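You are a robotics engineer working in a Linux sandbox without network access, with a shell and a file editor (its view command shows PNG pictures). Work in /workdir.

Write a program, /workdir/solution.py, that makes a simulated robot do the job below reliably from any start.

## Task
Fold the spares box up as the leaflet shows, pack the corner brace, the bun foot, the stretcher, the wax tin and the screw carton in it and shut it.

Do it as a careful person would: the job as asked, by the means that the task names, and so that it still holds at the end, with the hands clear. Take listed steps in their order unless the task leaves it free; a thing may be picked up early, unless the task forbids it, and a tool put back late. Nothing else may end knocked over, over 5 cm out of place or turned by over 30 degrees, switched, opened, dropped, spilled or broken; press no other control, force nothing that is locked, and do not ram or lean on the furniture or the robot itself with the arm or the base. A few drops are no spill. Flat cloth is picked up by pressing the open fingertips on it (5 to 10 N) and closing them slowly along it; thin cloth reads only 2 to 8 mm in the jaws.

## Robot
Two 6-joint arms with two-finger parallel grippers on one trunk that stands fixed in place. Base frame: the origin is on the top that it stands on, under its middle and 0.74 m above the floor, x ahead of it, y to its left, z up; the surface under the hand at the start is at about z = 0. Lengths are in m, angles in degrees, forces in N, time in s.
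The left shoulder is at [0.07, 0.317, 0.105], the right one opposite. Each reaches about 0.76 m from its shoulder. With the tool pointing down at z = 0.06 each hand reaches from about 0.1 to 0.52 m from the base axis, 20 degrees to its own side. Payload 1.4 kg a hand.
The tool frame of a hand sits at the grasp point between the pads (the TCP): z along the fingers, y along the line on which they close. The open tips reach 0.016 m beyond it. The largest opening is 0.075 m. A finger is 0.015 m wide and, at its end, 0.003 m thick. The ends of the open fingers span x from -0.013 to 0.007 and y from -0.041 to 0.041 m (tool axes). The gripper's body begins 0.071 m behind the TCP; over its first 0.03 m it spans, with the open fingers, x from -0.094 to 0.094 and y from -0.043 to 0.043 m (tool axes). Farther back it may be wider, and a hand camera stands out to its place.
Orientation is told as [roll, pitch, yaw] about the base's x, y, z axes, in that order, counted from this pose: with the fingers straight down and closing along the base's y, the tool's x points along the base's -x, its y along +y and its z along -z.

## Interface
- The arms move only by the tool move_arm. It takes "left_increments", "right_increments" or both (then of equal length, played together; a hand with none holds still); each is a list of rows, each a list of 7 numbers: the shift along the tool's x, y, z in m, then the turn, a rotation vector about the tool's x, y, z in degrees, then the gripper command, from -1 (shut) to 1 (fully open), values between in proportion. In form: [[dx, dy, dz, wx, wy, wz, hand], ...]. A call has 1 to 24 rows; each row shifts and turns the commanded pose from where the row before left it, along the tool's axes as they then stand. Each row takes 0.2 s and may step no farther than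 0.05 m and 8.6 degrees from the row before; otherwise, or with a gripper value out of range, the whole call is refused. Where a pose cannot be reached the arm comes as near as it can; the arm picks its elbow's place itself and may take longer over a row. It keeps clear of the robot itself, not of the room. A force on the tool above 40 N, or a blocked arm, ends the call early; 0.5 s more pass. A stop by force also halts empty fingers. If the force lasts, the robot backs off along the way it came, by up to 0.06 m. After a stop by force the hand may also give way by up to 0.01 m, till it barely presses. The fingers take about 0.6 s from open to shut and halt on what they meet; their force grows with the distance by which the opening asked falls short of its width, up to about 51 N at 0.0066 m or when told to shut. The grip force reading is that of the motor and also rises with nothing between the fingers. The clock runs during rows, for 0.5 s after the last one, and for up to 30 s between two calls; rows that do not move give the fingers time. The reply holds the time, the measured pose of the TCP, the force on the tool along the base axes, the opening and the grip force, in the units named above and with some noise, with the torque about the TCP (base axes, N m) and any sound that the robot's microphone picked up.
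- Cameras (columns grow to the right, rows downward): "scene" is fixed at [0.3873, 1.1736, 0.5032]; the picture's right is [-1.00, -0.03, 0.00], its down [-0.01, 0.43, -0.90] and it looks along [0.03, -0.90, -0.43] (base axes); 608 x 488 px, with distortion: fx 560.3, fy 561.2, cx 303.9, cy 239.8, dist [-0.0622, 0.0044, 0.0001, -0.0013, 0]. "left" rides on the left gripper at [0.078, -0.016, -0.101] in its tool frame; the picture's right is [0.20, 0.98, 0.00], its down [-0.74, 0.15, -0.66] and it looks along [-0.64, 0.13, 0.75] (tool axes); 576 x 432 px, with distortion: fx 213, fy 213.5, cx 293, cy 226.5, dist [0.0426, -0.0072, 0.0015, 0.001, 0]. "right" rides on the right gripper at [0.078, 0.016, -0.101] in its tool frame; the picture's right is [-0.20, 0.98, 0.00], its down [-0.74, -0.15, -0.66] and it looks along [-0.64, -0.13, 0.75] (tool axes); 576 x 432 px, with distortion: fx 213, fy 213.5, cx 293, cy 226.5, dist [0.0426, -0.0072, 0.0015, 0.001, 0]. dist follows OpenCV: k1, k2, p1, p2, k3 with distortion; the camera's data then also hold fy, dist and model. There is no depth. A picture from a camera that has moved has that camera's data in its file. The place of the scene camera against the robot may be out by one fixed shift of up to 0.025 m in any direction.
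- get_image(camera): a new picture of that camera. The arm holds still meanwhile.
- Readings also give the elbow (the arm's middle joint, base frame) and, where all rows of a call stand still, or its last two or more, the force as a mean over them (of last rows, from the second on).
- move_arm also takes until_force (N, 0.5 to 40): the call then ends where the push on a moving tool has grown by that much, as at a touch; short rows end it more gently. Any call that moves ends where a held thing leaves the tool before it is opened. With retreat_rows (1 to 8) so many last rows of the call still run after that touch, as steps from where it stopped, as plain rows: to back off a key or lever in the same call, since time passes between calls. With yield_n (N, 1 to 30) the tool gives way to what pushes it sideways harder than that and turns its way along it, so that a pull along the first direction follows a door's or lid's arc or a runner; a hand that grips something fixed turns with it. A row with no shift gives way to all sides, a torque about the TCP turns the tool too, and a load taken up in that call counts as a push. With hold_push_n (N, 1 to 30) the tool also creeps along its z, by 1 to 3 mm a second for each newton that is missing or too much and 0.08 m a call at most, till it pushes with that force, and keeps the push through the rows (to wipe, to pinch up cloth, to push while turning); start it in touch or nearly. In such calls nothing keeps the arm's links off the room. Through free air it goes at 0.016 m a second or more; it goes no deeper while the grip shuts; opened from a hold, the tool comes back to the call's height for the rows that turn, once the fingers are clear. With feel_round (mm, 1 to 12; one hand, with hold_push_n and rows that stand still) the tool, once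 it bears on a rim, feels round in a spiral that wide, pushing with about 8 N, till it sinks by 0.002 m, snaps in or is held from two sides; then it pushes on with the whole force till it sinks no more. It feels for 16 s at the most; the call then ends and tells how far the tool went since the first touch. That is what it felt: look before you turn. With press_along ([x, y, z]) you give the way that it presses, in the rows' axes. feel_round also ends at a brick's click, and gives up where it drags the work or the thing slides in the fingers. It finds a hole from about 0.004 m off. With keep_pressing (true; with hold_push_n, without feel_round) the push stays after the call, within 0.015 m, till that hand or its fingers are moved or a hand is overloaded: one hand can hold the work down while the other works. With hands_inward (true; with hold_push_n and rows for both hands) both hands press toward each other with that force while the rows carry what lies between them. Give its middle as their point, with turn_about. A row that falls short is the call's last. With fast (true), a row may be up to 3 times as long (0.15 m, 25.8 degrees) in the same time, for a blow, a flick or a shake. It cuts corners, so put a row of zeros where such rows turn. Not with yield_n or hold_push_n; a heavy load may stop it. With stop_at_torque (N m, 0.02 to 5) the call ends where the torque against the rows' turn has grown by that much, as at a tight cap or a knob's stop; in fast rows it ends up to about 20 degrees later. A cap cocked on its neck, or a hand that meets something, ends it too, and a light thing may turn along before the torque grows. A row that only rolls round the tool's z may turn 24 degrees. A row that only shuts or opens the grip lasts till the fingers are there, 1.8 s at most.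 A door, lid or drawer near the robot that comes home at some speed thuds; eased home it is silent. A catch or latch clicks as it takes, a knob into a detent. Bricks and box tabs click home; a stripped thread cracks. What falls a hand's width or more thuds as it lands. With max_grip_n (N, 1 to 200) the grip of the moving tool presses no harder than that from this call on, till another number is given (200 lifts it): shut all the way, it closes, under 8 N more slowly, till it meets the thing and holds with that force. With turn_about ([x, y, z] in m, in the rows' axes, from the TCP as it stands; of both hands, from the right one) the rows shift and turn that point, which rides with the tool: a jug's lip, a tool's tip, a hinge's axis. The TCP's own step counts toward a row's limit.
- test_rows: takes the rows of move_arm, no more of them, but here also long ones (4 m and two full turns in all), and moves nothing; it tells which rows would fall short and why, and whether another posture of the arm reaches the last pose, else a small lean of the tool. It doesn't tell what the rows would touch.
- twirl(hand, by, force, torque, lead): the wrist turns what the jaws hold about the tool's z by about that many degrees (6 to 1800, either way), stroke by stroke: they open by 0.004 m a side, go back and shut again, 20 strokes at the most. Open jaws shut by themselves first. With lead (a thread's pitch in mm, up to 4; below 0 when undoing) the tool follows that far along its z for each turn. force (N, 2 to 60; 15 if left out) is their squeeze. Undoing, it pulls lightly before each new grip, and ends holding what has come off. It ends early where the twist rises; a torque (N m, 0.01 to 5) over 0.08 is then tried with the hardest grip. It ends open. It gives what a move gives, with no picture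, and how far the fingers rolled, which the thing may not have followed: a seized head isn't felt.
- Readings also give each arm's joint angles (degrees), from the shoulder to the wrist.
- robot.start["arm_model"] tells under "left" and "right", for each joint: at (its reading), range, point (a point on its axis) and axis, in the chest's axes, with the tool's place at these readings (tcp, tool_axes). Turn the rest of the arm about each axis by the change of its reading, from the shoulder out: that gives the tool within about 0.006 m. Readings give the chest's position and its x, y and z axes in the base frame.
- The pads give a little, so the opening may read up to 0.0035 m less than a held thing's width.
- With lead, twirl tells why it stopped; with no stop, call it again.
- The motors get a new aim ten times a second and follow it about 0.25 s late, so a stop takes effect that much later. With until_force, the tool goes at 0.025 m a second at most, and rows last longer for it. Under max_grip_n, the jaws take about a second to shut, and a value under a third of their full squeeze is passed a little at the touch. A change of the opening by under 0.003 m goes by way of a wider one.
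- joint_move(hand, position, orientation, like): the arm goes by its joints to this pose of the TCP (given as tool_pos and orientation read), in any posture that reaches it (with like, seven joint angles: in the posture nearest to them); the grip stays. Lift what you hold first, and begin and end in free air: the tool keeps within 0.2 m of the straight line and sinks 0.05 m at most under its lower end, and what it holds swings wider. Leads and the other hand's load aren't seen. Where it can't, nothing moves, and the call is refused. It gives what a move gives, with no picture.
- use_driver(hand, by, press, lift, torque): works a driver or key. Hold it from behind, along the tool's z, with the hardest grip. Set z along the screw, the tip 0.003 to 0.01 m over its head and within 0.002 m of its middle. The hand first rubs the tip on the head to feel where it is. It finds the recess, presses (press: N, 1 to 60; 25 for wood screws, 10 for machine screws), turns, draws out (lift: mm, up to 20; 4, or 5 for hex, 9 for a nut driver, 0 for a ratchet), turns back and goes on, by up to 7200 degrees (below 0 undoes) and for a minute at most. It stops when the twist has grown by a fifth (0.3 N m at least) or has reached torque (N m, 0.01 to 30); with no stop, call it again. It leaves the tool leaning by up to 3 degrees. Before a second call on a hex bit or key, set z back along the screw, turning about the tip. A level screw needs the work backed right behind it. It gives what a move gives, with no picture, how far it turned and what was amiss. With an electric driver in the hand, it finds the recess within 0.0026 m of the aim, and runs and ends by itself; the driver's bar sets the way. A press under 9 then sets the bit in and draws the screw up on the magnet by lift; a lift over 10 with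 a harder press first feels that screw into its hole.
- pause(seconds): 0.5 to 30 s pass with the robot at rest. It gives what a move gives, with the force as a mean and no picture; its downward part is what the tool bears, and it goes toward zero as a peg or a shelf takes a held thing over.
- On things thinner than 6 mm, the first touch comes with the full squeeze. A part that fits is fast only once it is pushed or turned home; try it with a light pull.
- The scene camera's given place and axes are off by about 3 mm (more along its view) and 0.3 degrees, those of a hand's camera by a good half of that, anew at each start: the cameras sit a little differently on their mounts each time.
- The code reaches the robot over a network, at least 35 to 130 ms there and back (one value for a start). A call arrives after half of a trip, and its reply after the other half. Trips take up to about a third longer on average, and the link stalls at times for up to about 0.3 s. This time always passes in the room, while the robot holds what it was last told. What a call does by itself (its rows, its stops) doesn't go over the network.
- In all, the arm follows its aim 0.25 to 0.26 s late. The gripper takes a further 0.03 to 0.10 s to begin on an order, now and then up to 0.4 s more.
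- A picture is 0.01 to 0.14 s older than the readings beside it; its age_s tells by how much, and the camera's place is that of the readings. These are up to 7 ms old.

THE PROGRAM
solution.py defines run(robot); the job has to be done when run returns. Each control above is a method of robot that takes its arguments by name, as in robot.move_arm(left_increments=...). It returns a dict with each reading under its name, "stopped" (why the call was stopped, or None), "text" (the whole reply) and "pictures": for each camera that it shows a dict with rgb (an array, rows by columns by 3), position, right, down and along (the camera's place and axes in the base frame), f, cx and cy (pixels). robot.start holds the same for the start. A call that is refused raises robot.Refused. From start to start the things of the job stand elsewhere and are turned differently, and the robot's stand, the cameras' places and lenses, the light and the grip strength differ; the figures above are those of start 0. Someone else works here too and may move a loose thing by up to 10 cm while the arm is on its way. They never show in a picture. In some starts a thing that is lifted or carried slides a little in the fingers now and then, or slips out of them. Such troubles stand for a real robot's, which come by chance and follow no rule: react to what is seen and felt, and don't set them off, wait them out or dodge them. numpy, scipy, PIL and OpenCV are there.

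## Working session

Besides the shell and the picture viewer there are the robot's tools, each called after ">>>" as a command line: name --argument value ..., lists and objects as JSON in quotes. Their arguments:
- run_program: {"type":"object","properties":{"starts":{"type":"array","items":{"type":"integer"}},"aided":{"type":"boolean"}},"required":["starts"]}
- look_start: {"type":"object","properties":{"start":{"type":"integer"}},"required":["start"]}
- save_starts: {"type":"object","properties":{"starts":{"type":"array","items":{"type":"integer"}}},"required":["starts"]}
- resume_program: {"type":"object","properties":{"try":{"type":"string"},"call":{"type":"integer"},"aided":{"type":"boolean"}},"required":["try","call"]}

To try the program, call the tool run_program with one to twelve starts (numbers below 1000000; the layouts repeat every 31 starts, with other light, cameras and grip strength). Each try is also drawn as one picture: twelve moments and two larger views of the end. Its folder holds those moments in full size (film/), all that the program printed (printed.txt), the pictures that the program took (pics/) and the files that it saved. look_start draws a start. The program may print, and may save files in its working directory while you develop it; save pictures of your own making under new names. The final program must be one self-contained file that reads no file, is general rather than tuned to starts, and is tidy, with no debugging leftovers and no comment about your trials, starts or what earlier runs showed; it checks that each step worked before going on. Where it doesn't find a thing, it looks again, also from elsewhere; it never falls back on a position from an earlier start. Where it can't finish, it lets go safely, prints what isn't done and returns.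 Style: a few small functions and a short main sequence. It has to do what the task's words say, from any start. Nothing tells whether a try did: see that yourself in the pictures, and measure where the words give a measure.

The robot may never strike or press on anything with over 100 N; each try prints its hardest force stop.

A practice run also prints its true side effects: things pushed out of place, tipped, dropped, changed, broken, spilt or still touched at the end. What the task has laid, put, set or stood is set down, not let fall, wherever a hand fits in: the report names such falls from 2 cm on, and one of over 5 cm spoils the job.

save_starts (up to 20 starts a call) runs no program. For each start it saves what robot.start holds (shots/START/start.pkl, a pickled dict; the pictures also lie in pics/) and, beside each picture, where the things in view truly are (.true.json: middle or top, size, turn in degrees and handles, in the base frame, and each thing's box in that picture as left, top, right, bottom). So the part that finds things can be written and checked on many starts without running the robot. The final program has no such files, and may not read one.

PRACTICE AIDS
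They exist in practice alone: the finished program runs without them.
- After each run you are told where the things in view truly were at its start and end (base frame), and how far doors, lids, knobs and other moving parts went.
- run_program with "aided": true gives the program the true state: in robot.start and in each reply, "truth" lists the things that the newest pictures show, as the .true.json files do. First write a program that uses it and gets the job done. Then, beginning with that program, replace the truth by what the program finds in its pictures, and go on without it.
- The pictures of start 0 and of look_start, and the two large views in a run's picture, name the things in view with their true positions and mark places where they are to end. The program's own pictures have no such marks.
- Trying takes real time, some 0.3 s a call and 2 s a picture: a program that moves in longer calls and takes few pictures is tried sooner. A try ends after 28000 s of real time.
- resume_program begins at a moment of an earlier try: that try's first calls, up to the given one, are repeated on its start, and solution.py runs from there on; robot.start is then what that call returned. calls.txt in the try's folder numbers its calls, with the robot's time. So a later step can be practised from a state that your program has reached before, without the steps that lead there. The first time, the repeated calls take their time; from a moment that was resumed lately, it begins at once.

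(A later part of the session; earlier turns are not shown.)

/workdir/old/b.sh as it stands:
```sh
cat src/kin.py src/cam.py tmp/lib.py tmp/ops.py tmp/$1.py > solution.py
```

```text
truly, at the end (base frame, m): spares box middle [0.387, 0.265, 0.002], turned 134.0 degrees; corner brace middle [0.432, 0.271, 0.019], turned 139.0 degrees; spares box inside top [0.386, 0.264, 0.003], turned 134.0 degrees; bun foot middle [0.399, 0.24, 0.017], turned 11.0 degrees; stretcher middle [0.439, 0.617, 0.011], turned -32.0 degrees; wax tin middle [0.328, -0.114, 0.011], turned -176.0 degrees; screw carton middle [0.255, -0.192, 0.013], turned -82.0 degrees; spares box left back ear middle [0.381, 0.159, 0.026], turned to 94.8 degrees (shut 90.0, open 0.0); spares box left side middle [0.457, 0.192, 0.027], turned to 91.5 degrees (shut 90.0, open 0.0); spares box back wall middle [0.308, 0.189, 0.002], turned to 0.0 degrees (shut 90.0, open 0.0); spares box right back ear middle [0.278, 0.262, 0.027], turned to 90.7 degrees (shut 90.0, open 0.0); spares box inner wall middle [0.443, 0.318, 0.028], turned to 91.5 degrees (shut 90.0, open 0.0); spares box left front ear middle [0.495, 0.269, 0.026], turned to 89.6 degrees (shut 90.0, open 0.0); spares box wall top middle [0.446, 0.321, 0.053], turned to 87.7 degrees (shut 90.0, open 0.0); spares box front wall middle [0.448, 0.323, 0.027], turned to 89.4 degrees (shut 90.0, open 0.0); spares box right side middle [0.317, 0.339, 0.027], turned to 89.2 degrees (shut 90.0, open 0.0)
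truly, parts that move: spares box right front ear turns from 90 (shut) to 0 (open) degrees: -0 at the start, -12.6 to 122.3 on the way, 89.6 at the end; spares box right side turns from 90 (shut) to 0 (open) degrees: 0 at the start, 0 to 140.7 on the way, 89.2 at the end; spares box front wall turns from 90 (shut) to 0 (open) degrees: -0 at the start, -0.7 to 92.2 on the way, 89.4 at the end; spares box wall top turns from 90 (shut) to 0 (open) degrees: -0 at the start, -2 to 90.2 on the way, 87.7 at the end; spares box inner wall turns from 90 (shut) to 0 (open) degrees: -0 at the start, -0 to 122.2 on the way, 91.5 at the end; spares box right back ear turns from 90 (shut) to 0 (open) degrees: 0 at the start, -12.6 to 166.4 on the way, 90.7 at the end; spares box back wall turns from 90 (shut) to 0 (open) degrees: -0 at the start, -2.5 to 9.9 on the way, 0 at the end; spares box left front ear turns from 90 (shut) to 0 (open) degrees: -0 at the start, -17.1 to 138.4 on the way, 89.6 at the end
|0@0 |1@64 LS=84 |2@95 |3@104 INJ@110 lever+9 1/6 ~i
RS=-1 RS=82 |4@147 LFE=79 |5@163 INJ@168 bend+5 18/34 ~i
RFE=68 |6@177 LBE=90 |7@192 RBE=92 |8@208 IW=49 |9@236 INJ@260 seat_tabs+11 9/18 !264 ['heard: click, click']
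FW=87 |10@271 DROP CB@282 [ 72.  98. 101.] ~x
[wood31 1.00] |11@320 DROP BF@332 [ 88.   9. 115.] ~x
<bun foot 338 err[-3.  5.] 29 s0.96 t0> [wood46 0.96] <bun foot 338 err[-3.  5.] 25 s0.96 t0> [wood46 0.96] <bun foot 340 err[-6.  2.] 60 s0.97 t0> [wood46 0.97] ~the bun foot isn't gripped right
<bun foot 354 err[-4.  2.] 56 s0.98 t0> [wood46 0.98] ~the bun foot isn't gripped right
<bun foot 368 err[-6. -1.] 87 s0.99 t0> [wood46 0.99] ~the bun foot isn't gripped right
<bun foot 382 err[-5.  0.] 81 s0.96 t0> [wood46 0.96] ~the bun foot isn't gripped right
[wood28 0.95] [wood28 0.94] <bun foot 398 err[-5.  3.] 43 s1.01 t0> [wood46 1.01] FAILED pack the bun foot the bun foot isn't gripped right

start 123: the program ran to its end; ended at 2095 s after 855 calls; force stops 1, the hardest at 40 N; side effects: none; picture: runs/112_start123/film.png
truly, at the start (base frame, m): spares box middle [0.276, 0.364, 0.002], turned 102.0 degrees; corner brace middle [0.552, 0.332, 0.016], turned -142.0 degrees; spares box inside top [0.274, 0.364, 0.003], turned 102.0 degrees; bun foot middle [0.515, 0.511, 0.014], turned -27.0 degrees; stretcher middle [0.741, 0.518, 0.011], turned -17.0 degrees; wax tin middle [0.396, -0.152, 0.011], turned 177.0 degrees; screw carton middle [0.275, -0.23, 0.013], turned 127.0 degrees; spares box right back ear middle [0.143, 0.466, 0.002], turned to 0.0 degrees (shut 90.0, open 0.0); spares box right side middle [0.25, 0.489, 0.002], turned to 0.0 degrees (shut 90.0, open 0.0); spares box right lid wing middle [0.039, 0.434, 0.002], turned to 0.0 degrees (shut 90.0, open 0.0); tape measure middle [0.198, -0.071, 0.019], turned -49.0 degrees; spares box right front ear middle [0.357, 0.511, 0.002], turned to -0.0 degrees (shut 90.0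, open 0.0); spares box back wall middle [0.169, 0.342, 0.002], turned to -0.0 degrees (shut 90.0, open 0.0); spares box lid middle [0.066, 0.32, 0.002], turned to 0.0 degrees (shut 90.0, open 0.0); spares box front wall middle [0.384, 0.387, 0.002], turned to -0.0 degrees (shut 90.0, open 0.0); spares box wall top middle [0.412, 0.393, 0.002], turned to -0.0 degrees (shut 90.0, open 0.0)
truly, at the end (base frame, m): spares box middle [0.41, 0.327, 0.002], turned 110.0 degrees; corner brace middle [0.45, 0.302, 0.021], turned 118.0 degrees; spares box inside top [0.408, 0.326, 0.003], turned 110.0 degrees; bun foot middle [0.419, 0.262, 0.017], turned -89.0 degrees; stretcher middle [0.347, 0.283, 0.014], turned -64.0 degrees; wax tin middle [0.392, 0.319, 0.014], turned -160.0 degrees; screw carton middle [0.403, 0.392, 0.016], turned 21.0 degrees; spares box right lid wing middle [0.257, 0.373, 0.093], turned to 92.8 degrees (shut 90.0, open 0.0); spares box right back ear middle [0.314, 0.371, 0.028], turned to 102.2 degrees (shut 90.0, open 0.0); spares box lid flap middle [0.28, 0.28, 0.164], turned to 100.1 degrees (shut 90.0, open 0.0); spares box lid middle [0.272, 0.277, 0.086], turned to 73.7 degrees (shut 90.0, open 0.0); spares box right side middle [0.375, 0.423, 0.027], turned to 88.5 degrees (shut 90.0, open 0.0); spares box back wall middle [0.307, 0.289, 0.005], turned to 7.4 degrees (shut 90.0, open 0.0); spares box wall top middle [0.486, 0.354, 0.054], turned to 73.8 degrees (shut 90.0, open 0.0); spares box left back ear middle [0.358, 0.23, 0.028], turned to 88.0 degrees (shut 90.0, open 0.0); spares box inner wall middle [0.482, 0.353, 0.029], turned to 105.1 degrees (shut 90.0, open 0.0)
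truly, parts that move: spares box right back ear turns from 90 (shut) to 0 (open) degrees: 0 at the start, -16 to 170.1 on the way, 102.2 at the end; spares box right side turns from 90 (shut) to 0 (open) degrees: 0 at the start, 0 to 142 on the way, 88.5 at the end; spares box right lid wing turns from 90 (shut) to 0 (open) degrees: 0 at the start, 0 to 162.1 on the way, 92.8 at the end; spares box right front ear turns from 90 (shut) to 0 (open) degrees: -0 at the start, -16.1 to 136.9 on the way, 89.6 at the end; spares box back wall turns from 90 (shut) to 0 (open) degrees: -0 at the start, -12.9 to 20.6 on the way, 7.4 at the end; spares box lid turns from 90 (shut) to 0 (open) degrees: 0 at the start, -0.5 to 126.2 on the way, 73.7 at the end; spares box front wall turns from 90 (shut) to 0 (open) degrees: -0 at the start, -0.3 to 90.8 on the way, 89.7 at the end; spares box wall top turns from 90 (shut) to 0 (open) degrees: -0 at the start, -1.8 to 90.6 on the way, 73.8 at the end
|0@0 |1@62 INJ@87 lever+17 16/24 ~i
LS=68 LS=84 |2@105 ~it slipped from the fingers
[wood31 1.01] [wood31 1.01] [wood31 0.93] DROP CB@135 [170. 201. 105.] ~x
|3@149 RS=83 |4@183 LFE=80 |5@199 RFE=78/None |6@210 LBE=89 |7@226 RBE=91 |8@237 IW=50 |9@272 !297 ['heard: click, click']
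INJ@297 seat_tabs+12 8/11 FW=88 |10@302 <corner brace 304 err[-2. -3.] 179 s0.97 t90> [wood36 0.97] [wood36 0.98] <corner brace 306 err[-1. -2.] -180 s0.99 t90> [wood36 0.99] <corner brace 321 err[-0. -2.] 179 s0.98 t90> |11@323 ~the bun foot has moved
|12@355 <stretcher 357 err[3. 8.] -1 s0.70 t0> |13@389 |14@413 DROP SC@446 [-26.  24.  92.] ~x
<screw carton 454 err[ 3. -6.] 7 s0.90 t18> [carton26 0.90] <corner brace 489 err[ 0. -1.] -179 s0.88 t90> <corner brace 504 err[ 0. -0.] 177 s0.92 t90> |15@542 ~the box has moved
|16@559 LW=63 |17@589 INJ@596 lever+13 16/17 ~i
RW=19 RW=93 |18@629 FLA=98 |19@663 |20@672 INJ@685 shut+21 56/82 ~i
BW=6 LID=49 <box 725 err[   7. -101.] 14.2 s0.19> <box 725 err[  13. -100.] 14.0 s0.26> <box 725 err[  13. -100.] 13.6 s0.26> <box 725 err[ 14. -97.] 19.8 s0.24> <box 725 err[ 15. -96.] 20.6 s0.23> <box 725 err[ 15. -96.] 20.6 s0.23> BW=14/8.9 LID=52/61.1 ~the lid didn't stay shut
<box 747 err[-2. 14.] -0.2 s0.44> ~the hands have no room for it
<box 760 err[-1. 14.] -0.3 s0.43> BW=11/7.3 LID=69/73.7 ~the lid didn't stay shut
<box 814 err[ 2. -9.] 0.4 s0.56> ~the box has moved
<box 855 err[3. 8.] 4.1 s0.42> <box 855 err[ 4. 11.] 5.0 s0.46> BW=8 LID=70/73.7 FAILED shut the lid the lid didn't stay shut
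```

```bash
cd /workdir && ls && wc -l src/* && cat b.sh s.sh && cat tmp/ed.py tmp/off.py tmp/lg.py
```

```text
b.sh
last.sh
mont.py
old
pics
runs
s.sh
shots
solution.py
src
start0
tmp
x.sh
  180 src/10_geometry.py
   60 src/20_card.py
  180 src/30_room.py
  200 src/40_arms.py
  369 src/50_see.py
  172 src/55_look.py
  159 src/60_stage.py
  250 src/70_fold.py
  222 src/80_pack.py
  140 src/90_main.py
 1932 total
# b.sh CHEAT UNTIL [RUN STEP] : development build;  b.sh final
if [ "$1" = final ]; then cat src/*.py > solution.py; exit; fi
cat src/*.py tmp/debug.py > solution.py
echo "CHEAT=$1; UNTIL=$2; RESUME=None" >> solution.py
if [ -n "$3" ]; then r=$(basename $(ls -d runs/$3*|head -1)); echo "RESUME=('$r',$4)" >> solution.py; python3 -c "import pickle; print('$r call',pickle.load(open('runs/$r/state$4.pkl','rb'))['n'])"; fi
sh b.sh 0 None; cat tmp/$1.py >> solution.py; sed -i 's/^wrap(.stage.*//; s/^wrap(.carry_box.*//; s/^wrap(.take_hold.,lambda r,j,n,h,g:print.*//; s/; wrap(.fit_thing.,d_thing)/; wrap("recognise",lambda r,j,*a:d_thing(r,j.scene,*a))/; s/Trying again: {snag}\./~{str(snag)[:60]}/' solution.py; python3 -c "import solution"
def sub(f,a,b):
    f=[g for g in __import__('glob').glob('/workdir/src/*.py')+__import__('glob').glob('/workdir/tmp/*.py') if g.endswith(f+'.py')][0]
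    s=open(f).read(); assert a in s,(f,a); open(f,'w').write(s.replace(a,b))
def redef(f,text):
    "replace the top-level def/class that text begins with"
    import re
    f=[g for g in __import__('glob').glob('/workdir/src/*.py') if g.endswith(f+'.py')][0]; s=open(f).read()
    for part in re.split(r'\n\n\n(?=def |class )',text.strip('\n')):
        name=re.match(r'(def|class) \w+',part)[0]; m=re.search(r'^'+name+r'\b.*?(?=\n\n\n|\n?\Z)',s,re.S|re.M)
        if m: s=s[:m.start()]+part+s[m.end():]; end=m.start()+len(part)
        else: s=s[:end]+'\n\n\n'+part+s[end:]; end+=len(part)+3
    open(f,'w').write(s)
"offline helpers: load the program and the views of a run"
import glob,pickle,sys
exec(''.join(open(f).read() for f in sorted(glob.glob('/workdir/src/*.py'))))
np.set_printoptions(suppress=True,precision=2,linewidth=200)
TN={'left lid wing':'left wing','right lid wing':'right wing','lid flap':'flap'}
def rundir(r):
    a,_,b=str(r).partition('.'); return sorted(glob.glob(f'/workdir/runs/{int(a):03d}_start{b or "*"}'))[0]
def mkjob(S):
    STAND.update(S.get('stand',{h:shift(*f) for h,f in FOOT.items()})); job=Job.__new__(Job); vars(job).update(S['job'])
    for k,c in(('arms',Arms),('scene',Scene),('eyes',Eyes)):
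        o=c.__new__(c); vars(o).update(S[k]); setattr(job,k,o)
    vars(job).setdefault('fallen',{}); vars(job).setdefault('creased',{n for n,a in job.scene.angles.items() if a>35}); vars(job.arms).setdefault('refused',{h:[] for h in FOOT}); job.arms.step={h:Step(*s) for h,s in job.arms.step.items()}; job.truth=S['truth']; job.fresh=S['fresh']; job.n=S['n']; job.W=S.get('W',shift())
    return job
def loadstate(r,k): return mkjob(pickle.load(open(rundir(r)+f'/state{k}.pkl','rb')))
class Canned:
    def __init__(s,c,p): s.r={'pictures':{c:p}}
    def get_image(s,camera): return s.r
def rawviews(r):
    f=open(rundir(r)+'/views.pkl','rb')
    while True:
        try: yield pickle.load(f)
        except EOFError: return
def loadviews(r,pick=lambda n,stack:True):
    out=[]
    for c,p,S,stack in rawviews(r):
        if not pick(S['n'],stack): continue
        p['rgb']=cv2.imdecode(p['rgb'],1); job=mkjob(S); job.eyes.robot=Canned(c,p); v=job.eyes.picture(job,c); v.job=job; v.rgb=p['rgb']; v.stack=stack; v.n=S['n']; v.raw=p; out.append(v)
    return out
def tpose(truth,n): t=truth[n]; return flat(*np.multiply(t['centre'][:2],1000),t['yaw']+180*(n=='spares box'))
def tangles(truth): return {TN.get(n[11:],n[11:]):t['now'] for n,t in truth.items() if 'now' in t}
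def xyh(T): return vector(T[0,3],T[1,3],heading(T))
def draw(v,pts=(),mask=True,k=1):
    im=cv2.resize(v.rgb[...,::-1].copy(),None,fx=k,fy=k,interpolation=cv2.INTER_CUBIC)
    if mask:
        cs,_=cv2.findContours(np.uint8(cv2.resize(v.shown,None,fx=k,fy=k)<.5),cv2.RETR_LIST,cv2.CHAIN_APPROX_NONE); cv2.drawContours(im,cs,-1,(255,0,255),1)
    for P,col in zip(pts,[(0,255,0),(0,0,255),(255,0,0),(0,255,255)]*5):
        for u in v.project(P)[0]: cv2.circle(im,(int(round((u[0]+.5)*k-.5)),int(round((u[1]+.5)*k-.5))),1,col,-1)
    cv2.putText(im,str(v.n),(5,18),0,.6,(0,0,255),2)
    return im
def sheet(ims,cols=3,f='/workdir/tmp/a.png',w=576):
    ims=[cv2.resize(i,(w,w*3//4),interpolation=cv2.INTER_AREA) for i in ims]; ims+=[ims[0]*0]*(-len(ims)%cols)
    cv2.imwrite(f,np.vstack([np.hstack(ims[i:i+cols]) for i in range(0,len(ims),cols)]))
BN=['f%d'%i for i in range(12)]+['rail']*6+['mot','mot','stick','cam']+['arm%d'%i for i in range(8)]
def why(job,hand,step,ign=('box','bench',*SPARES),other=None):
    q=joints(hand,step.pose); out={}
    for tag,qq in(('',q),('ff',q+give(hand,q,step.load))):
        c=balls(hand,qq,step.width); F=links(hand,qq); n=len(HAND_BALLS)
        l=3*np.minimum(qq-JOINT_RANGE[0],JOINT_RANGE[1]-qq); out[f'{tag}j{l.argmin()}']=l.min()
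        D={'col':to_segment(c[:n],*apply(STAND[hand],[0*Z,105*Z]))-65-RADII[:n],'up':to_segment(c[:n],place(F[1]),place(F[2]))-52-RADII[:n],'mast':to_mast(as_read(hand,c))-RADII-6}
        if not tag:
            D['env']=job.scene.distance(c,ign)-RADII; D['tab']=c[:,2]-RADII+1000*(np.arange(len(c))<12)
            if other is not None: D['oth']=(norm(c[:,None]-other,axis=-1)-RADII[:,None]-RADII).min(1)-12
        for k,d in D.items(): out[tag+k+':'+BN[d.argmin()]]=d.min()
        if not step.load.any(): break
    return ' '.join(f'{k}={v:.0f}' for k,v in sorted(out.items(),key=lambda kv:kv[1])[:2] if v<20)
"lg.py RUN a b [crease..]: calls in the true box frame"
exec(open('/workdir/tmp/off.py').read())
np.set_printoptions(precision=0)
r=sys.argv[1]; L,err=pickle.load(open(rundir(r)+'/log.pkl','rb')); j=mkjob(pickle.load(open(sorted(glob.glob(rundir(r)+'/state*'),key=lambda f:int(f.split('state')[1][:-4]))[-1],'rb'))); a=j.arms; TR={}
f=lambda x:' '.join('%d'%round(v) for v in np.ravel(x))
for n,st,step,rep,hs in L:
    TR.update({t['name']:t for t in rep.get('truth',[])})
    if not int(sys.argv[2])<=n<=int(sys.argv[3]): continue
    a.reply=rep; h=hs[0]; B=j.W@tpose(TR,'spares box'); T=inv(B)@a.pose(h); S=inv(B)@step[h][0]; A=tangles({t['name']:t for t in rep.get('truth',[])})
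    print(n,'/'.join(st[-2:]),h[0],'cmd',f(place(S)),'is',f(place(T)),'drot',f(rotation(inv(S)@T)),'w',f([step[h][1],a.width(h)]),'F',f(np.array(rep[h+'_contact_force'])@B[:3,:3]),'box',f(spot_of(B)),*[A.get(c) for c in sys.argv[4:] if c[0]!='-'],*(['q',f(a.angles(h))] if '-q' in sys.argv else []))
    if '-t' in sys.argv: print(*[l for l in rep['text'].split('\n') if 'reach' in l])
```

```bash
cd /workdir && cat src/90_main.py src/55_look.py
```

```text
# ---------------------------------------------------------------- shutting the lid

def holding_front(tip=0, lift=0, width=0):
    """A step of the left hand that holds the front wall by its corner, with the box tipped forward."""
    return Step(shift(0, 86) @ spin(X, -tip) @ shift(-72, -5, 43 + lift) @ hand_down(0, 58), width)


def swinging(roll, aside):
    """Steps of the right hand: under the lid, over with it while one finger holds the left wing in, onto it, and home."""
    def prod(x, y, z, tilt, force=(0, 0, 0)):
        T = shift(x, y, z) @ hand_down(100, tilt) @ spin(Z, roll)
        return exerting(T, 0, (force, place(T)))

    def on_lid(back, lid, x):
        return place(folded("lid", {"back wall": back, "lid": lid}) @ shift(x, -243, -3))

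    def behind(back, lid, x, *manner):
        return prod(*on_lid(back, lid, x), *manner)

    def astride(lid, x, turn, width, inward=0):
        T = shift(*on_lid(90, lid, x)) @ spin(X, -115) @ spin(Y, -turn) @ shift(width / 2) @ spin(Z, 90)
        return exerting(T, width, (-inward * X, place(T)))

    under = [prod(aside, -325, 75, 55), prod(aside, -300, 56, 68), prod(aside, -230, 52, 72), behind(27, 0, aside, 72)]
    up = [behind(50, 0, 40, 70), behind(70, 0, 50, 70), behind(85, 0, 55, 68), behind(90, 10, 55, 68)]
    over = [astride(15, 55, 5, 0), astride(20, 55, 5, 75), astride(25, 55, 25, 75),
            *(astride(lid, 25, 25, 75, 3.5) for lid in (28, 40, 50, 58, 66)), astride(68, 45, 22, 75)]
    onto = [astride(70, 30, -12, 75), astride(72, 30, -12, 0), behind(88, 72, 25, 60, (0, 0, -3))]
    home = [behind(86, 76, 25, 57, (0, -2, -4)), behind(86, 84, 25, 57, (0, -2, -4.5)), behind(90, 92, 25, 54, (0, 0, -6))]
    return under, up + over, onto, home


def shut(job):
    """Tip the box to get a finger under the lid, then swing back wall and lid over and press the lid home."""
    def plan(*option):
        return {RIGHT: sum(swinging(*option), []), LEFT: [holding_front(0, 42, 35), holding_front(19), holding_front()]}

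    angles = job.scene.angles
    if is_shut(angles):
        return
    under, over, onto, home = swinging(*stage(job, plan, (90, -90), (0, 25, -25, 50)))
    tip = 19 * (angles.get("back wall", 0) + angles.get("lid", 0) < 30)
    park(job, RIGHT)
    approach(job, LEFT, holding_front(0, 42, 35))
    act(job, LEFT, holding_front(0, 0, 35), pace=10)
    if job.arms.set_jaws(LEFT, 0) < 4:
        raise Snag("the fingers missed the front wall")
    travel(job, RIGHT, job.scene.box @ under[0].pose, 0)
    job.unsure = ["back wall", "lid"]
    angles.update({"back wall": 48, "lid": 40})  # where they spring back to, should the lid not hold
    act(job, LEFT, *(holding_front(tip * part) for part in (0.3, 0.65, 1)), pace=2)
    act(job, RIGHT, *under[1:], pace=8)
    act(job, LEFT, holding_front(tip / 2), holding_front(), pace=2)
    act(job, RIGHT, *over, pace=6)
    T = job.arms.pose(LEFT)
    job.arms.move(LEFT, Step(T, 13), hold=2)
    job.arms.move(LEFT, Step(backed_off(T), 13))
    act(job, RIGHT, *onto, pace=5, rows=6)
    press_home(job, home)
    park(job, RIGHT)
    inspect(job, *job.unsure)
    if not is_shut(angles):
        raise Snag("the lid didn't stay shut")


def is_shut(angles):
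    return angles.get("back wall", 0) > 80 and angles["back wall"] + angles["lid"] > 176


def press_home(job, home):
    """Press the lid down and leave it; where its flap lands on the front wall, tuck that in with the left hand."""
    waiting, clear = job.arms.step[LEFT], Step(home[-1].pose, 0)
    for depth in (8, 14, None):
        with suppress(Snag):
            act(job, RIGHT, *home, pace=5, rows=6, hold=5)
        if job.arms.pose(RIGHT)[2, 3] < 62 or not depth:
            break
        act(job, RIGHT, home[0], rows=5)
        act(job, LEFT, *(moved(shift(0, y, 25), [holding_front()])[0] for y in (20, -depth, 20)), pace=5)
        job.arms.move(LEFT, waiting)
    act(job, RIGHT, clear, *moved(shift(0, -15, 45), [clear]), rows=8)


# ---------------------------------------------------------------- the job

TRIES = 8


class Job:
    def __init__(self, robot):
        STAND.update({hand: shift(*foot) for hand, foot in FOOT.items()})
        self.arms, self.scene, self.eyes = Arms(robot), Scene(), Eyes(robot)
        self.tried, self.unsure, self.creased = [], [], set()
        self.fallen = {}  # for each spare that has slipped, whether it still lies as it fell


def attempt(job, work, *args):
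    """Do a step; after a snag let go, look again and try anew."""
    job.tried = []
    for tries in range(1, TRIES + 1):
        try:
            if tries > 1:
                let_go(job)
                look_again(job)
            return work(job, *args)
        except Snag as snag:
            if tries == TRIES:
                raise
            print(f"Trying again: {snag}.")


STEPS = [("find the things", survey),
         ("raise the left side", fold_up, "left side", 166, 77),
         ("pull the box into reach", bring_to, HOME),
         ("raise the right side", fold_up, "right side", 166, 77),
         *((f"turn the {ear} in", turn_ear, ear, 135, 65) for ear in EARS[:2]),
         *((f"turn the {ear} in", turn_ear, ear, 171, 86) for ear in EARS[2:]),
         ("raise the inner wall", fold_up, "inner wall", 98, 38),
         ("lock the front wall", lock_front),
         *((f"pack the {name}", pack, name) for name in SPARES),
         ("bring the lid into reach", bring_to, FORWARD),
         ("fold the left wing", fold_up, "left wing", 118, 52),
         ("fold the right wing", fold_up, "right wing", 174, 87),
         ("fold the flap", fold_up, "flap", 184, 94),
         ("bring the box back", bring_to, HOME + (1, 15, 1)),
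         ("shut the lid", shut)]


def run(robot):
    job, to_do = Job(robot), list(STEPS)
    try:
        while to_do:
            attempt(job, *to_do[0][1:])
            to_do.pop(0)
    except (Snag, robot.Refused) as trouble:
        print(f"Stopped because {trouble}. Not done: {', '.join(step[0] for step in to_do)}.")
        let_go(job)
    for hand in FOOT:
        with suppress(Snag):
            park(job, hand)
# ---------------------------------------------------------------- looking

SEEN = 0.5
Sighting = namedtuple("Sighting", "score box angles")


def viewpoints(job, hand, target, distance, spread=1.0):
    """Hand poses with room around them whose camera has a point in plain sight; and how steeply each looks down."""
    turn, lean, tilt, ahead, aside, farther = np.random.default_rng(0).uniform(-1, 1, (6, 700))
    outward = target - FOOT[hand]
    T = spin(Z, atan(outward[1], outward[0]) + 70 * spread * turn) @ spin(X, 25 * spread * lean) @ hand_down(0, 22 + 42 * tilt)
    seen = shift(*place(job.eyes.mount[hand])) @ spin(Y, 7 * ahead - 17) @ spin(X, 10 * aside) @ shift(z=distance * (1 + 0.2 * spread * farther))
    T = shift(*(target - place(T @ seen)).T) @ T
    room = free_room(job, hand, joints(hand, T), 0)
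    T, seen = (each[room > np.clip(room.max() - 15, 18, 30)] for each in (T, seen))
    if not len(T):
        raise Snag("there is nowhere to look from")
    return T, -(T @ seen)[:, 2, 2]


def look_at(job, hand, target, distance=250, merit=lambda cameras: 0):
    """A picture of a point from well above it, not from where the hand is, and from a camera pose of high merit."""
    poses, steep = viewpoints(job, hand, target, distance)
    way = norm(joints(hand, poses) - job.arms.angles(hand), axis=1)
    travel(job, hand, poses[np.argmax(steep + merit(poses @ job.eyes.mount[hand]) - way / 600 - (way < 15))], 0)
    return job.eyes.picture(job, hand)


def look_all_round(job, hand, target, count):
    """Pictures of a point from postures as different as can be."""
    poses, steep = viewpoints(job, hand, target, 290, 1.3)
    poses = poses[steep > min(0.6, np.median(steep))]
    q = joints(hand, poses) / (15, 15, 20, 25, 20, 45)
    chosen = [int(np.argmin(norm(joints(hand, poses) - job.arms.angles(hand), axis=1)))]
    while len(chosen) < count:
        chosen.append(int(np.argmax(norm(q[:, None] - q[chosen], axis=-1).min(1))))
    views = []
    while chosen:
        here = chosen.pop(0)
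        with suppress(Snag):
            travel(job, hand, poses[here], 0)
            views.append(job.eyes.picture(job, hand))
        chosen.sort(key=lambda k: norm(q[k] - q[here]))
    return views


def survey(job):
    """Find the blank and the leaflet, learn the arms' errors from the blank, and find the loose things."""
    scene = job.scene
    overview = job.eyes.picture(job, "scene")
    scene.places["leaflet"], _ = fit_thing(scene, "leaflet", [overview], guesses_near(on_bench((460, 170, -93)), 220, 30, 20000), (16, 12, 8, 5, 4))
    scene.box, _ = fit_box(overview, on_bench(HOME), {}, guesses_near(on_bench(HOME), 200, 90, 9000), (25, 18, 12, 8, 5, 3))
    views = []
    for hand, target in ((LEFT, shift(0, -50)), (RIGHT, shift(0, -190))):
        park(job, OTHER[hand])
        views += look_all_round(job, hand, place(scene.box @ target), 14)
    calibrate(job, views)
    scene.places["leaflet"], _ = fit_thing(scene, "leaflet", views, guesses_near(scene.places["leaflet"], 30, 4), (16, 10, 6, 4, 3))
    for name in ("tape measure", "wax tin", "screw carton", "stretcher", "bun foot", "corner brace"):
        hunt(job, name, views)
    find_spare(job, "tape measure")


def hunt(job, name, views):
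    """Find a thing in these pictures, or else look for it all over the bench."""
    spots = [(RIGHT, 420, -220), (RIGHT, 560, -180), (RIGHT, 580, -340), (RIGHT, 270, -160),
             (LEFT, 220, 470), (LEFT, 480, 470), (LEFT, 290, 660), (LEFT, 260, 220), (LEFT, 250, 0)]
    if SOLIDS[name].colour == "wood":
        spots = spots[4:] + spots[:4]
    while True:
        T, score = recognise(job, name, views)
        if score > SEEN:
            job.scene.places[name] = T
            return
        if not spots:
            raise Snag(f"the {name} is nowhere to be seen")
        hand, *spot = spots.pop(0)
        with suppress(Snag):
            park(job, OTHER[hand])
            views = [look_at(job, hand, place(on_bench((*spot, 0))), 300)]


def check_spare(job, hand, name, grip):
    """Look whether a spare is still where it was, and correct its place across the jaws of a hand that is to grip it at this pose."""
    before = job.scene.places[name]
    T, score = fit_thing(job.scene, name, [job.eyes.picture(job, hand)], guesses_near(before, 8, 8), (4, 2, 1.2, 1))
    off, sideways = place(T @ inv(before) @ grip - grip), grip[:3, 1] * (1, 1, 0)
    if score < 0.3 or norm(off) > 12:
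        raise Snag(f"the {name} has moved")
    job.scene.places[name] = shift(*(sideways * dot(off, sideways))) @ before


def find_spare(job, name):
    """Take a close look at a spare, wherever it has got to, and tell which hand is nearer to it."""
    scene = job.scene

    def over_walls(cameras):
        corners = apply(before, footprint(name))
        crossing = corners + (place(cameras)[:, None] - corners) * WALL / place(cameras)[:, None, 2:]
        return np.mean(scene.within_walls(crossing) == scene.within_walls(place(before)), axis=1) * 0.3

    for _ in range(3):
        before = scene.places[name]
        hand = min(FOOT, key=lambda each: norm(place(before) - FOOT[each]))
        park(job, OTHER[hand])
        view = look_at(job, hand, place(before), 270 if job.fallen.get(name) else 160 + 0.65 * SOLIDS[name].size[0], over_walls)
        if job.fallen.get(name):
            refit_neighbours(scene, name, view)
        T, score = recognise(job, name, [view], np.vstack([guesses_near(before, reach, 180, 3000) for reach in (25, 70)]))
        if score > SEEN and norm(place(T - before)) < 25:
            scene.places[name] = T
            return hand
        hunt(job, name, [view])
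    raise Snag(f"the {name} can't be made out")


def refit_neighbours(scene, name, view):
    """See where a falling spare has knocked the others to."""
    others, own = scene.neighbours(name, 50), scene.places.pop(name)
    for other in others:
        T, score = fit_thing(scene, other, [view], guesses_near(scene.places[other], 50, 40, 3000))
        if score > SEEN:
            scene.places[other] = T
    scene.places[name] = own


def check_box(job, hand):
    scene = job.scene
    box, score = fit_box(job.eyes.picture(job, hand), scene.box, scene.angles, guesses_near(scene.box, 8, 2), (5, 3, 2, 1, 0.7))
    if score < 0.15:
        raise Snag("the box has moved")
    scene.move_box(box)


def inspect(job, *creases):
    """Look at the box from above for its pose, and for the angles of some creases."""
    scene = job.scene
    focus = scene.box @ (folded(creases[0], scene.angles) @ PANELS[creases[0]].crease if creases else shift(0, -40))

    def merit(cameras):
        x, y, z = apply(inv(cameras) @ scene.box, rim(scene.angles)).T
        along, up, inward = place(inv(focus) @ cameras).T
        askew = ramp(np.abs(atan(inward, np.hypot(along, up)) - 28), 5, 25) * bool(creases)
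        return np.mean((np.abs(x) < 1.25 * z) & (y > -z) & (y < 0.1 * z), axis=0) - 0.5 * askew

    def read(angles, unsure, guesses=guesses_near(scene.box, 25, 6), reaches=(12, 8, 5, 3, 2, 1)):
        box, score = fit_box(view, scene.box, angles, guesses, reaches, unsure)
        for _ in range(2 * bool(creases)):
            angles = {**angles, **fit_angles(view, box, angles, creases)}
            box, score = fit_box(view, box, angles, guesses_near(box, 6, 2), (3, 2, 1))
        return Sighting(score, box, angles)

    view = look_at(job, LEFT, place(focus) * 0.65 + place(scene.box @ shift(0, -70)) * 0.35, 250 if creases and not job.unsure else 300, merit)
    best = read(scene.angles, job.unsure)
    if job.unsure and (square := read({**scene.angles, **dict.fromkeys(job.unsure, 90)}, [])).score > best.score:
        best = square
    if best.score < 0.4:
        afar = read(scene.angles, job.unsure, guesses_near(scene.box, 130, 45, 5000), (25, 18, 12, 8, 5, 3, 2, 1))
        best = afar if afar.score > best.score + 0.05 else best
    if best.score < 0.28:
        raise Snag("the box can't be made out")
    scene.move_box(best.box)
    scene.angles.update(best.angles)
    job.unsure = []


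def look_again(job):
    if job.arms.error[LEFT].any():
        park(job, RIGHT)
        inspect(job, *job.unsure)
```

```bash
cd /workdir && cat src/70_fold.py src/20_card.py
```

```text
# ---------------------------------------------------------------- folding
# Card springs back by about a third, so each crease is bent well past the angle at which it is to rest.

CREASE_MOMENT = 420
SPRUNG_TOP = 39  # where the wall top rests once it has been bent, if the tabs don't hold it
EARS = ["left front ear", "right front ear", "left back ear", "right back ear"]
PINS = [(30, -245, 125, 25), (30, -245, 100, 25), (50, -262, 135, 35), (50, -262, 100, 35), (-10, -230, 140, 25)]


def height(name):
    return apply(inv(PANELS[name].crease), PANELS[name].corners)[:, 1].max()


def pinch(crease, hand, y, z, lean, width, inner=(0, 0), outer=(0, 0), twist=0, squeeze=0):
    """A step with the inner fingertip at y and z of a crease's frame and the hand leaning inward.

    inner and outer are the forces of the two fingertips along that y and z.
    """
    T = shift(0, y, z) @ spin(X, lean)
    step = exerting(T @ shift(0, width / 2) @ hand, max(width - squeeze, 0), ((0, *inner), place(T)),
                    ((0, *outer), place(T @ shift(0, width))), moment=twist * X)
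    return step._replace(pose=crease @ step.pose)


def expect(job, name, angle, least):
    """Look at a crease that should rest at about this angle."""
    job.scene.angles[name], job.unsure = angle, []
    inspect(job, name)
    if job.scene.angles[name] < least:
        raise Snag(f"the {name} stands at only {job.scene.angles[name]:.0f} degrees")


def fold_up(job, name, far, least):
    """Raise a flat panel and push it over to the far angle, with one fingertip holding the box down."""
    now, size = job.scene.angles.get(name, 0), height(name)
    if now >= least and name in job.creased:
        return
    over = np.linspace(50, far + 5 * (now > least - 10), 21) if far > 126 else []

    def plan(*grip):
        at = stance(name, *grip)
        steps = [at(-4, 75, -5, size + 10), *(at(-10, -1, lean, size + 10, (-3, -21)) for lean in (-3, 36)),
                 *(pushing(at, angle) for angle in over[::5]), at(-25, 70, 3, 75)]
        return {LEFT: steps} if clear_of_walls({**job.scene.angles, name: 0}, steps) else None

    full_height = [x for x in (0, -15, 15, -35, 35) if depth_inside(name, apply(PANELS[name].crease, [(1.2 * x, size - 1, 0)])) > 0]
    at = stance(name, *stage(job, plan, full_height, (0, 12, -10, 22), (0, 180)))
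    park(job, RIGHT)
    job.unsure = [name]
    if now < 62:
        lever(job, at, size, min(now, 50), min(far - 90, 36))
    else:
        approach(job, LEFT, at(-25, 70, 3, 75))
    act(job, LEFT, at(-25, 10, 3, 75), pace=8)
    if len(over):
        landing = [at(-49, 10, 3, 75), at(-49, 2, 3, 75, (0, -3)), at(-49, -1, 3, 75, (0, -13))]
        act(job, LEFT, *landing, pushing(at, 50), rows=4)
        act(job, LEFT, *(pushing(at, angle) for angle in over), hold=15)
        act(job, LEFT, *(pushing(at, angle, 0.6) for angle in over[::-2]))
        act(job, LEFT, *landing[1::-1], at(-25, 10, 3, 75), rows=3)
    job.creased.add(name)
    act(job, LEFT, at(-25, 70, 3, 75))
    expect(job, name, 0.53 * far, least)


def pushing(at, angle, effort=1, lift=0):
    """A step with the inner fingertip on the box and the outer one pushing a panel to an angle."""
    y, z = 49 + 29 * cos(angle) + 2 * sin(angle), 2 + 29 * sin(angle) - 2 * cos(angle)
    press, push = effort * np.interp(angle, (110, 165), (14, 5)), effort ** 4 * np.interp(angle, (80, 100, 170), (0, 8, 17))
    return at(-49, lift - 1, atan(z, y), np.hypot(y, z), (0.5 * push * sin(angle), -press), (-push * sin(angle), push * cos(angle)))


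def stance(name, along, tilt, facing):
    crease, hand = PANELS[name].crease @ shift(along), hand_down(facing, tilt)
    return lambda *args, **more: pinch(crease, hand, *args, **more)


def lever(job, at, size, angle, last_lean):
    """Pin a panel's crease with one fingertip and rock its edge up with the other; then pinch it and lean it inward."""
    y, span, width = -10, size + 10, size
    approach(job, LEFT, at(-4, 75, -5, span))
    act(job, LEFT, at(-4, 14, -5, span))
    act(job, LEFT, at(-4, 3, -5, span, outer=(0, -3)), at(-12, 3, -5, span, (-2, 0), (0, -3)), pace=4)
    for press in (20, 18, 15, 13, 13, 13, 13)[int(max(angle, 0) / 9):]:
        with suppress(Jolted):
            act(job, LEFT, at(y, 2, -4, span, (0, -press), (0, -2)), rows=3)
            act(job, LEFT, at(y, 2, -4, span, (-3, -press), (0, -2), squeeze=16), rows=4, hold=2, grip=20)
            width = job.arms.width(LEFT)
            if press < 17 and width < size - 12:
                break
            act(job, LEFT, *(at(y, 2, lean, width, (-3, -press - 2), (0, 2), squeeze=14) for lean in np.linspace(3, 36, 6)), hold=11)
            y, span = -3, size + 1
            act(job, LEFT, *(at(y, 2, lean, span + 7, (0, -10)) for lean in (36, *np.linspace(36, -4, 8))),
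                *[at(y, 2, -4, span, (0, -8), (0, -2))] * 3)
    act(job, LEFT, *(at(-3, -1, *key, (0, -12)) for key in np.linspace((0, width), (last_lean, 1), 10)), hold=14, grip=FULL_GRIP)
    job.arms.set_jaws(LEFT, 12)
    act(job, LEFT, at(-3, -1, 3, 50, (0, -10)), at(-8, 10, 3, 60), rows=6)


def bending(angles, name, hand, point, grip, start, far, rest, force):
    """Steps that grip a standing panel at a point of its crease's frame and bend it: the way in, over and back.

    The force, exerted at the crease, keeps the box from turning along.
    """
    crease = folded(PANELS[name].parent, angles) @ PANELS[name].crease
    now = angles.get(name, 0)

    def at(angle, width=0, ahead=0, effort=0):
        T = crease @ hinge(angle) @ shift(*point) @ spin(X, ahead) @ grip
        return exerting(T, width, (effort * force, place(crease)), moment=effort * CREASE_MOMENT * crease[:3, 0])

    first, last = at(now, 60, max(start - now, 0)), at(rest, 40)
    over = [at(a, effort=min((a - now) / 25, 1)) for a in np.arange(far, max(start, now), -7)[::-1]]
    back = [at(a, effort=(a - rest) / (far - rest)) for a in np.linspace(far, rest, 9)]
    return [above(hand, first), first], over, [*back, last, above(hand, last)]


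def bend(job, hand, way_in, over, back):
    approach(job, hand, way_in[0])
    act(job, hand, way_in[1], pace=12)
    if job.arms.set_jaws(hand, 0) < 0.8:
        raise Snag("the fingers missed the card")
    act(job, hand, *over, hold=14)
    act(job, hand, *back[:-2])
    job.arms.set_jaws(hand, back[-1].width)
    act(job, hand, back[-1])


def pinning(x, y, facing, tilt):
    """Steps of the right hand that pin the flat lid to the bench, with the fingers apart so that it can't turn."""
    T = shift(x, y) @ hand_down(facing, tilt)
    return [Step(shift(z=70) @ T, 70), Step(shift(z=12) @ T, 70), Step(T, 70), exerting(T, 70, (-22 * Z, place(T)))]


def pin(job, steps):
    """Pin the lid, unless the right hand does so there already."""
    if job.arms.step[RIGHT].load.any() and rows_needed(job.arms.step[RIGHT].pose, job.scene.box @ steps[-1].pose, 12, 5) == 1:
        return
    if free_room(job, RIGHT, joints(RIGHT, job.scene.box @ steps[0].pose), 70, ["box"]) < 40:
        park(job, LEFT)
    approach(job, RIGHT, steps[0])
    act(job, RIGHT, steps[1])
    act(job, RIGHT, *steps[2:], rows=5)


def turn_ear(job, name, far, least):
    """Turn an ear inward, with the right hand pinning the lid."""
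    now, side = job.scene.angles.get(name, 0), PANELS[name].parent
    if now >= least:
        return
    fold_up(job, side, 166, 70)
    corner = place(PANELS[name].crease) * (0.8, 1, 0)
    up = np.sign(corner[0] * corner[1])

    def parts(pin_at, start, bearing):
        arm = corner - (*pin_at[:2], 0)
        return bending({**job.scene.angles, side: 88}, name, LEFT, (4 * up, 44, CARD / 2), spin(Y, 90 * up) @ hand_down(*bearing),
                       start, far + 4 * (now > 45), 90, up * CREASE_MOMENT * np.cross(arm, Z) / dot(arm, arm))

    def plan(pin_at, *grip):
        way_in, over, back = parts(pin_at, *grip)
        return {LEFT: [*way_in, *over[::-3], back[-1]], RIGHT: pinning(*pin_at)}

    pin_at, *grip = stage(job, plan, PINS, (0, 25), [(90, 0), (90, -12), (90, 12), (-90, 10), (-90, 0)])
    pin(job, pinning(*pin_at))
    job.unsure = [name]
    bend(job, LEFT, *parts(pin_at, *grip))
    expect(job, name, 0.62 * (far - 15), least)


def rolling_in(angles):
    """Steps that raise the front wall by the inner wall, tip that inward, get the fingers astride of both and roll it in."""
    def by_outer(y, z, lean, width, force=(0, 0), twist=0, tilt=15):
        return pinch(shift(-55), hand_down(0, tilt), y - width * cos(lean), z - width * sin(lean), lean, width, outer=force, twist=twist)

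    def by_inner(*key):
        return pinch(shift(-57), hand_down(0, 5), *key)

    def on_wall(front, inner, out):
        top = np.interp(inner, (0, 135), (0, 12))
        return place(folded("inner wall", {"front wall": front, "wall top": top, "inner wall": inner - top}) @ shift(0, 141.8 + out))[1:]

    down = [by_inner(47, 45, -5, 44, (3, -8)), by_inner(46, 37, 0, 44, (5, -10)), by_inner(50, 27, 0, 40, (6, -7)), by_inner(60, 14, 0, 30, (3, -2))]
    if angles["wall top"] == SPRUNG_TOP:  # rolled in before: the front wall only needs pushing upright
        lift = [by_outer(y, z, -20, 75, (-push, 0), tilt=35) for y, z, push in ((122, 36, 0), (104, 41, 3), (87, 45, 7))]
        return [by_outer(136, z, -20, 75, tilt=35) for z in (83, 36)], lift, [by_outer(87, 45, -18, 44, (-7, 0), tilt=30), *down]
    now = angles.get("front wall", 0)
    y, z = on_wall(now, angles["inner wall"], 18)[0], on_wall(now, 90 - now, 28)[1]
    way_in = [by_outer(y + 35, z + lift, 0, 70) for lift in (50, 0)]
    lift = [by_outer(*on_wall(now, 90 - now, 28), 0, 0, (-3, 0), 200)]
    lift += [by_outer(*on_wall(front, inner, 28), lean, 0, (-8, -4), twist)
             for front, inner, lean, twist in ((25, 80, 15, 300), (60, 50, 20, 100), (93, 20, 20, 0)) if front > now]
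    inward = [by_outer(*on_wall(93, 40, 22), 10, 20, (-3, -3)), by_outer(*on_wall(92, 75, 34), 0, 30, (-2, -8)),
              by_outer(*on_wall(90, 85, 34), 0, 30, (5, -14)), by_outer(48, 57, 0, 0, (3, -7))]
    astride = [by_inner(48, 57, 32, 0, (2, -6)), by_inner(50, 57, 32, 56, (2, -6)), by_inner(48, 53, -10, 56, (3, -7))]
    return way_in, lift, inward + astride + down


def seating(width, tilt, force=0, lift=0):
    """A step astride of the front wall, with the edge of the palm bearing on its top and the fingertips then leaning outward."""
    T = shift(-58, 81, 11.5 + lift) @ spin(X, force / 10) @ hand_down(0, -tilt)
    return exerting(T, width, (-force * Z, place(T @ shift(-94, 0, -89))))


def lock_front(job):
    """Raise the front wall, roll the inner wall over the ears and press its tabs into their slots."""
    def plan(pin_at):
        return {LEFT: way_in + lift + roll + [seating(10, 25, 32), seating(40, 0, lift=65)], RIGHT: pinning(*pin_at)}

    if min(job.scene.angles.get(name, 0) for name in ("front wall", "wall top")) > 82:
        return
    if job.scene.angles.get("front wall", 0) < 15:
        fold_up(job, "inner wall", 98, 38)
    job.scene.angles["wall top"] = min(job.scene.angles.get("wall top", 5), SPRUNG_TOP)
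    way_in, lift, roll = rolling_in(job.scene.angles)
    pin(job, pinning(*stage(job, plan, PINS)[0]))
    approach(job, LEFT, way_in[0])
    job.unsure = ["front wall", "inner wall"]
    act(job, LEFT, way_in[1], pace=12)
    act(job, LEFT, *lift, rows=9, hold=5, grip=FULL_GRIP)
    for step in roll:
        act(job, LEFT, step, rows=7)
        if norm(place(job.arms.pose(LEFT)) - place(job.scene.box @ step.pose)) > 28:
            raise Snag("the inner wall didn't roll in")
    seat_tabs(job)
    job.unsure = ["front wall"]
    job.scene.angles.update({name: 90 for name in ("wall top", "inner wall", "left side", "right side", *EARS[:2])})
    act(job, LEFT, seating(10, 18), seating(40, 12), seating(40, 0, lift=65), rows=5)
    park(job, RIGHT)
    expect(job, "front wall", 90, 82)


def seat_tabs(job):
    """Squeeze the two walls together, bear on their top and ease the grip, until both tabs have clicked."""
    job.arms.heard = ""
    act(job, LEFT, seating(0, 12), rows=7, hold=8)
    if not 5.5 < job.arms.width(LEFT) < 14 or job.arms.pose(LEFT)[2, 3] > 34:
        raise Snag("the fingers aren't astride of the front wall")
    job.scene.angles["wall top"] = SPRUNG_TOP
    for force in (32, 30, 28, 33, 31):
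        with suppress(Snag):
            act(job, LEFT, seating(10.5, 18), seating(10.5, 25, 5), seating(10.5, 25, force), rows=7, hold=5)
        with suppress(Snag):
            act(job, LEFT, seating(0, 25), seating(0, 25, force), rows=8, hold=2)
            act(job, LEFT, seating(9.5, 25, force), hold=10)
        if job.arms.heard.count("click") >= 2:
            return
    raise Snag("the tabs didn't click into their slots")


# ---------------------------------------------------------------- the box
# Its frame lies under the middle of its floor, with x toward its left side and y toward its front.

Panel = namedtuple("Panel", "parent crease corners")
CARD, WALL = 3, 53


def panel(parent, corners):
    """A panel whose outline starts and ends on its crease. The crease's frame has y pointing into it."""
    corners = np.array(corners, float)
    middle, (dx, dy) = (corners[0] + corners[-1]) / 2, corners[0] - corners[-1]
    if (corners.mean(0) - middle) @ (-dy, dx) < 0:
        return panel(parent, corners[::-1])
    return Panel(parent, flat(*middle, atan(dy, dx)), np.c_[corners, np.zeros(len(corners))])


def blank():
    def mirrored(*half):
        return [*half, *((-x, y) for x, y in half[::-1])]

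    panels = {"floor": panel(None, mirrored((101.5, -84.2), (101.5, 84.2))),
              "front wall": panel("floor", mirrored((100, 84.2), (100, 135.1))),
              "wall top": panel("front wall", mirrored((99, 135.1), (99, 141.8))),
              "inner wall": panel("wall top", mirrored((98.5, 141.8), (96.2, 191.3))),
              "back wall": panel("floor", mirrored((100, -84.2), (100, -135.1))),
              "lid": panel("back wall", mirrored((97, -135.1), (97, -292.3))),
              "flap": panel("lid", mirrored((92, -292.3), (81.2, -336.1)))}
    side = np.array([(101.5, -80.7), (152.7, -80.7), (152.7, 80.7), (101.5, 80.7)])
    ear = np.array([(150.7, 80.7), (150.7, 120.6), (140.7, 140.9), (103.7, 140.9), (103.7, 80.7)])
    wing = np.array([(97, -140), (113, -147), (126, -163), (140.2, -187), (140.2, -270), (97, -287)])
    for name, way in (("left", 1), ("right", -1)):
        panels[name + " side"] = panel("floor", side * (way, 1))
        panels[name + " front ear"] = panel(name + " side", ear * (way, 1))
        panels[name + " back ear"] = panel(name + " side", np.minimum(ear, (151, 139.4)) * (way, -1))
        panels[name + " wing"] = panel("lid", wing * (way, 1))
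    return panels


PANELS = blank()
WALLS = ["left side", "right side", "front wall", "inner wall"]


def hinge(angle):
    """Folding by an angle, in the crease's frame."""
    return shift(z=CARD / 2) @ spin(X, angle) @ shift(z=-CARD / 2)


def folded(name, angles):
    """How a panel has moved from its place in the flat blank."""
    parent, crease, _ = PANELS[name]
    if parent is None:
        return shift()
    return folded(parent, angles) @ crease @ hinge(angles.get(name, 0)) @ inv(crease)


def rim(angles, spacing=20):
    """Points all along the panels' edges, in the box's frame."""
    return np.vstack([apply(folded(name, angles), along_outline(p.corners, spacing)[0]) for name, p in PANELS.items()])
```

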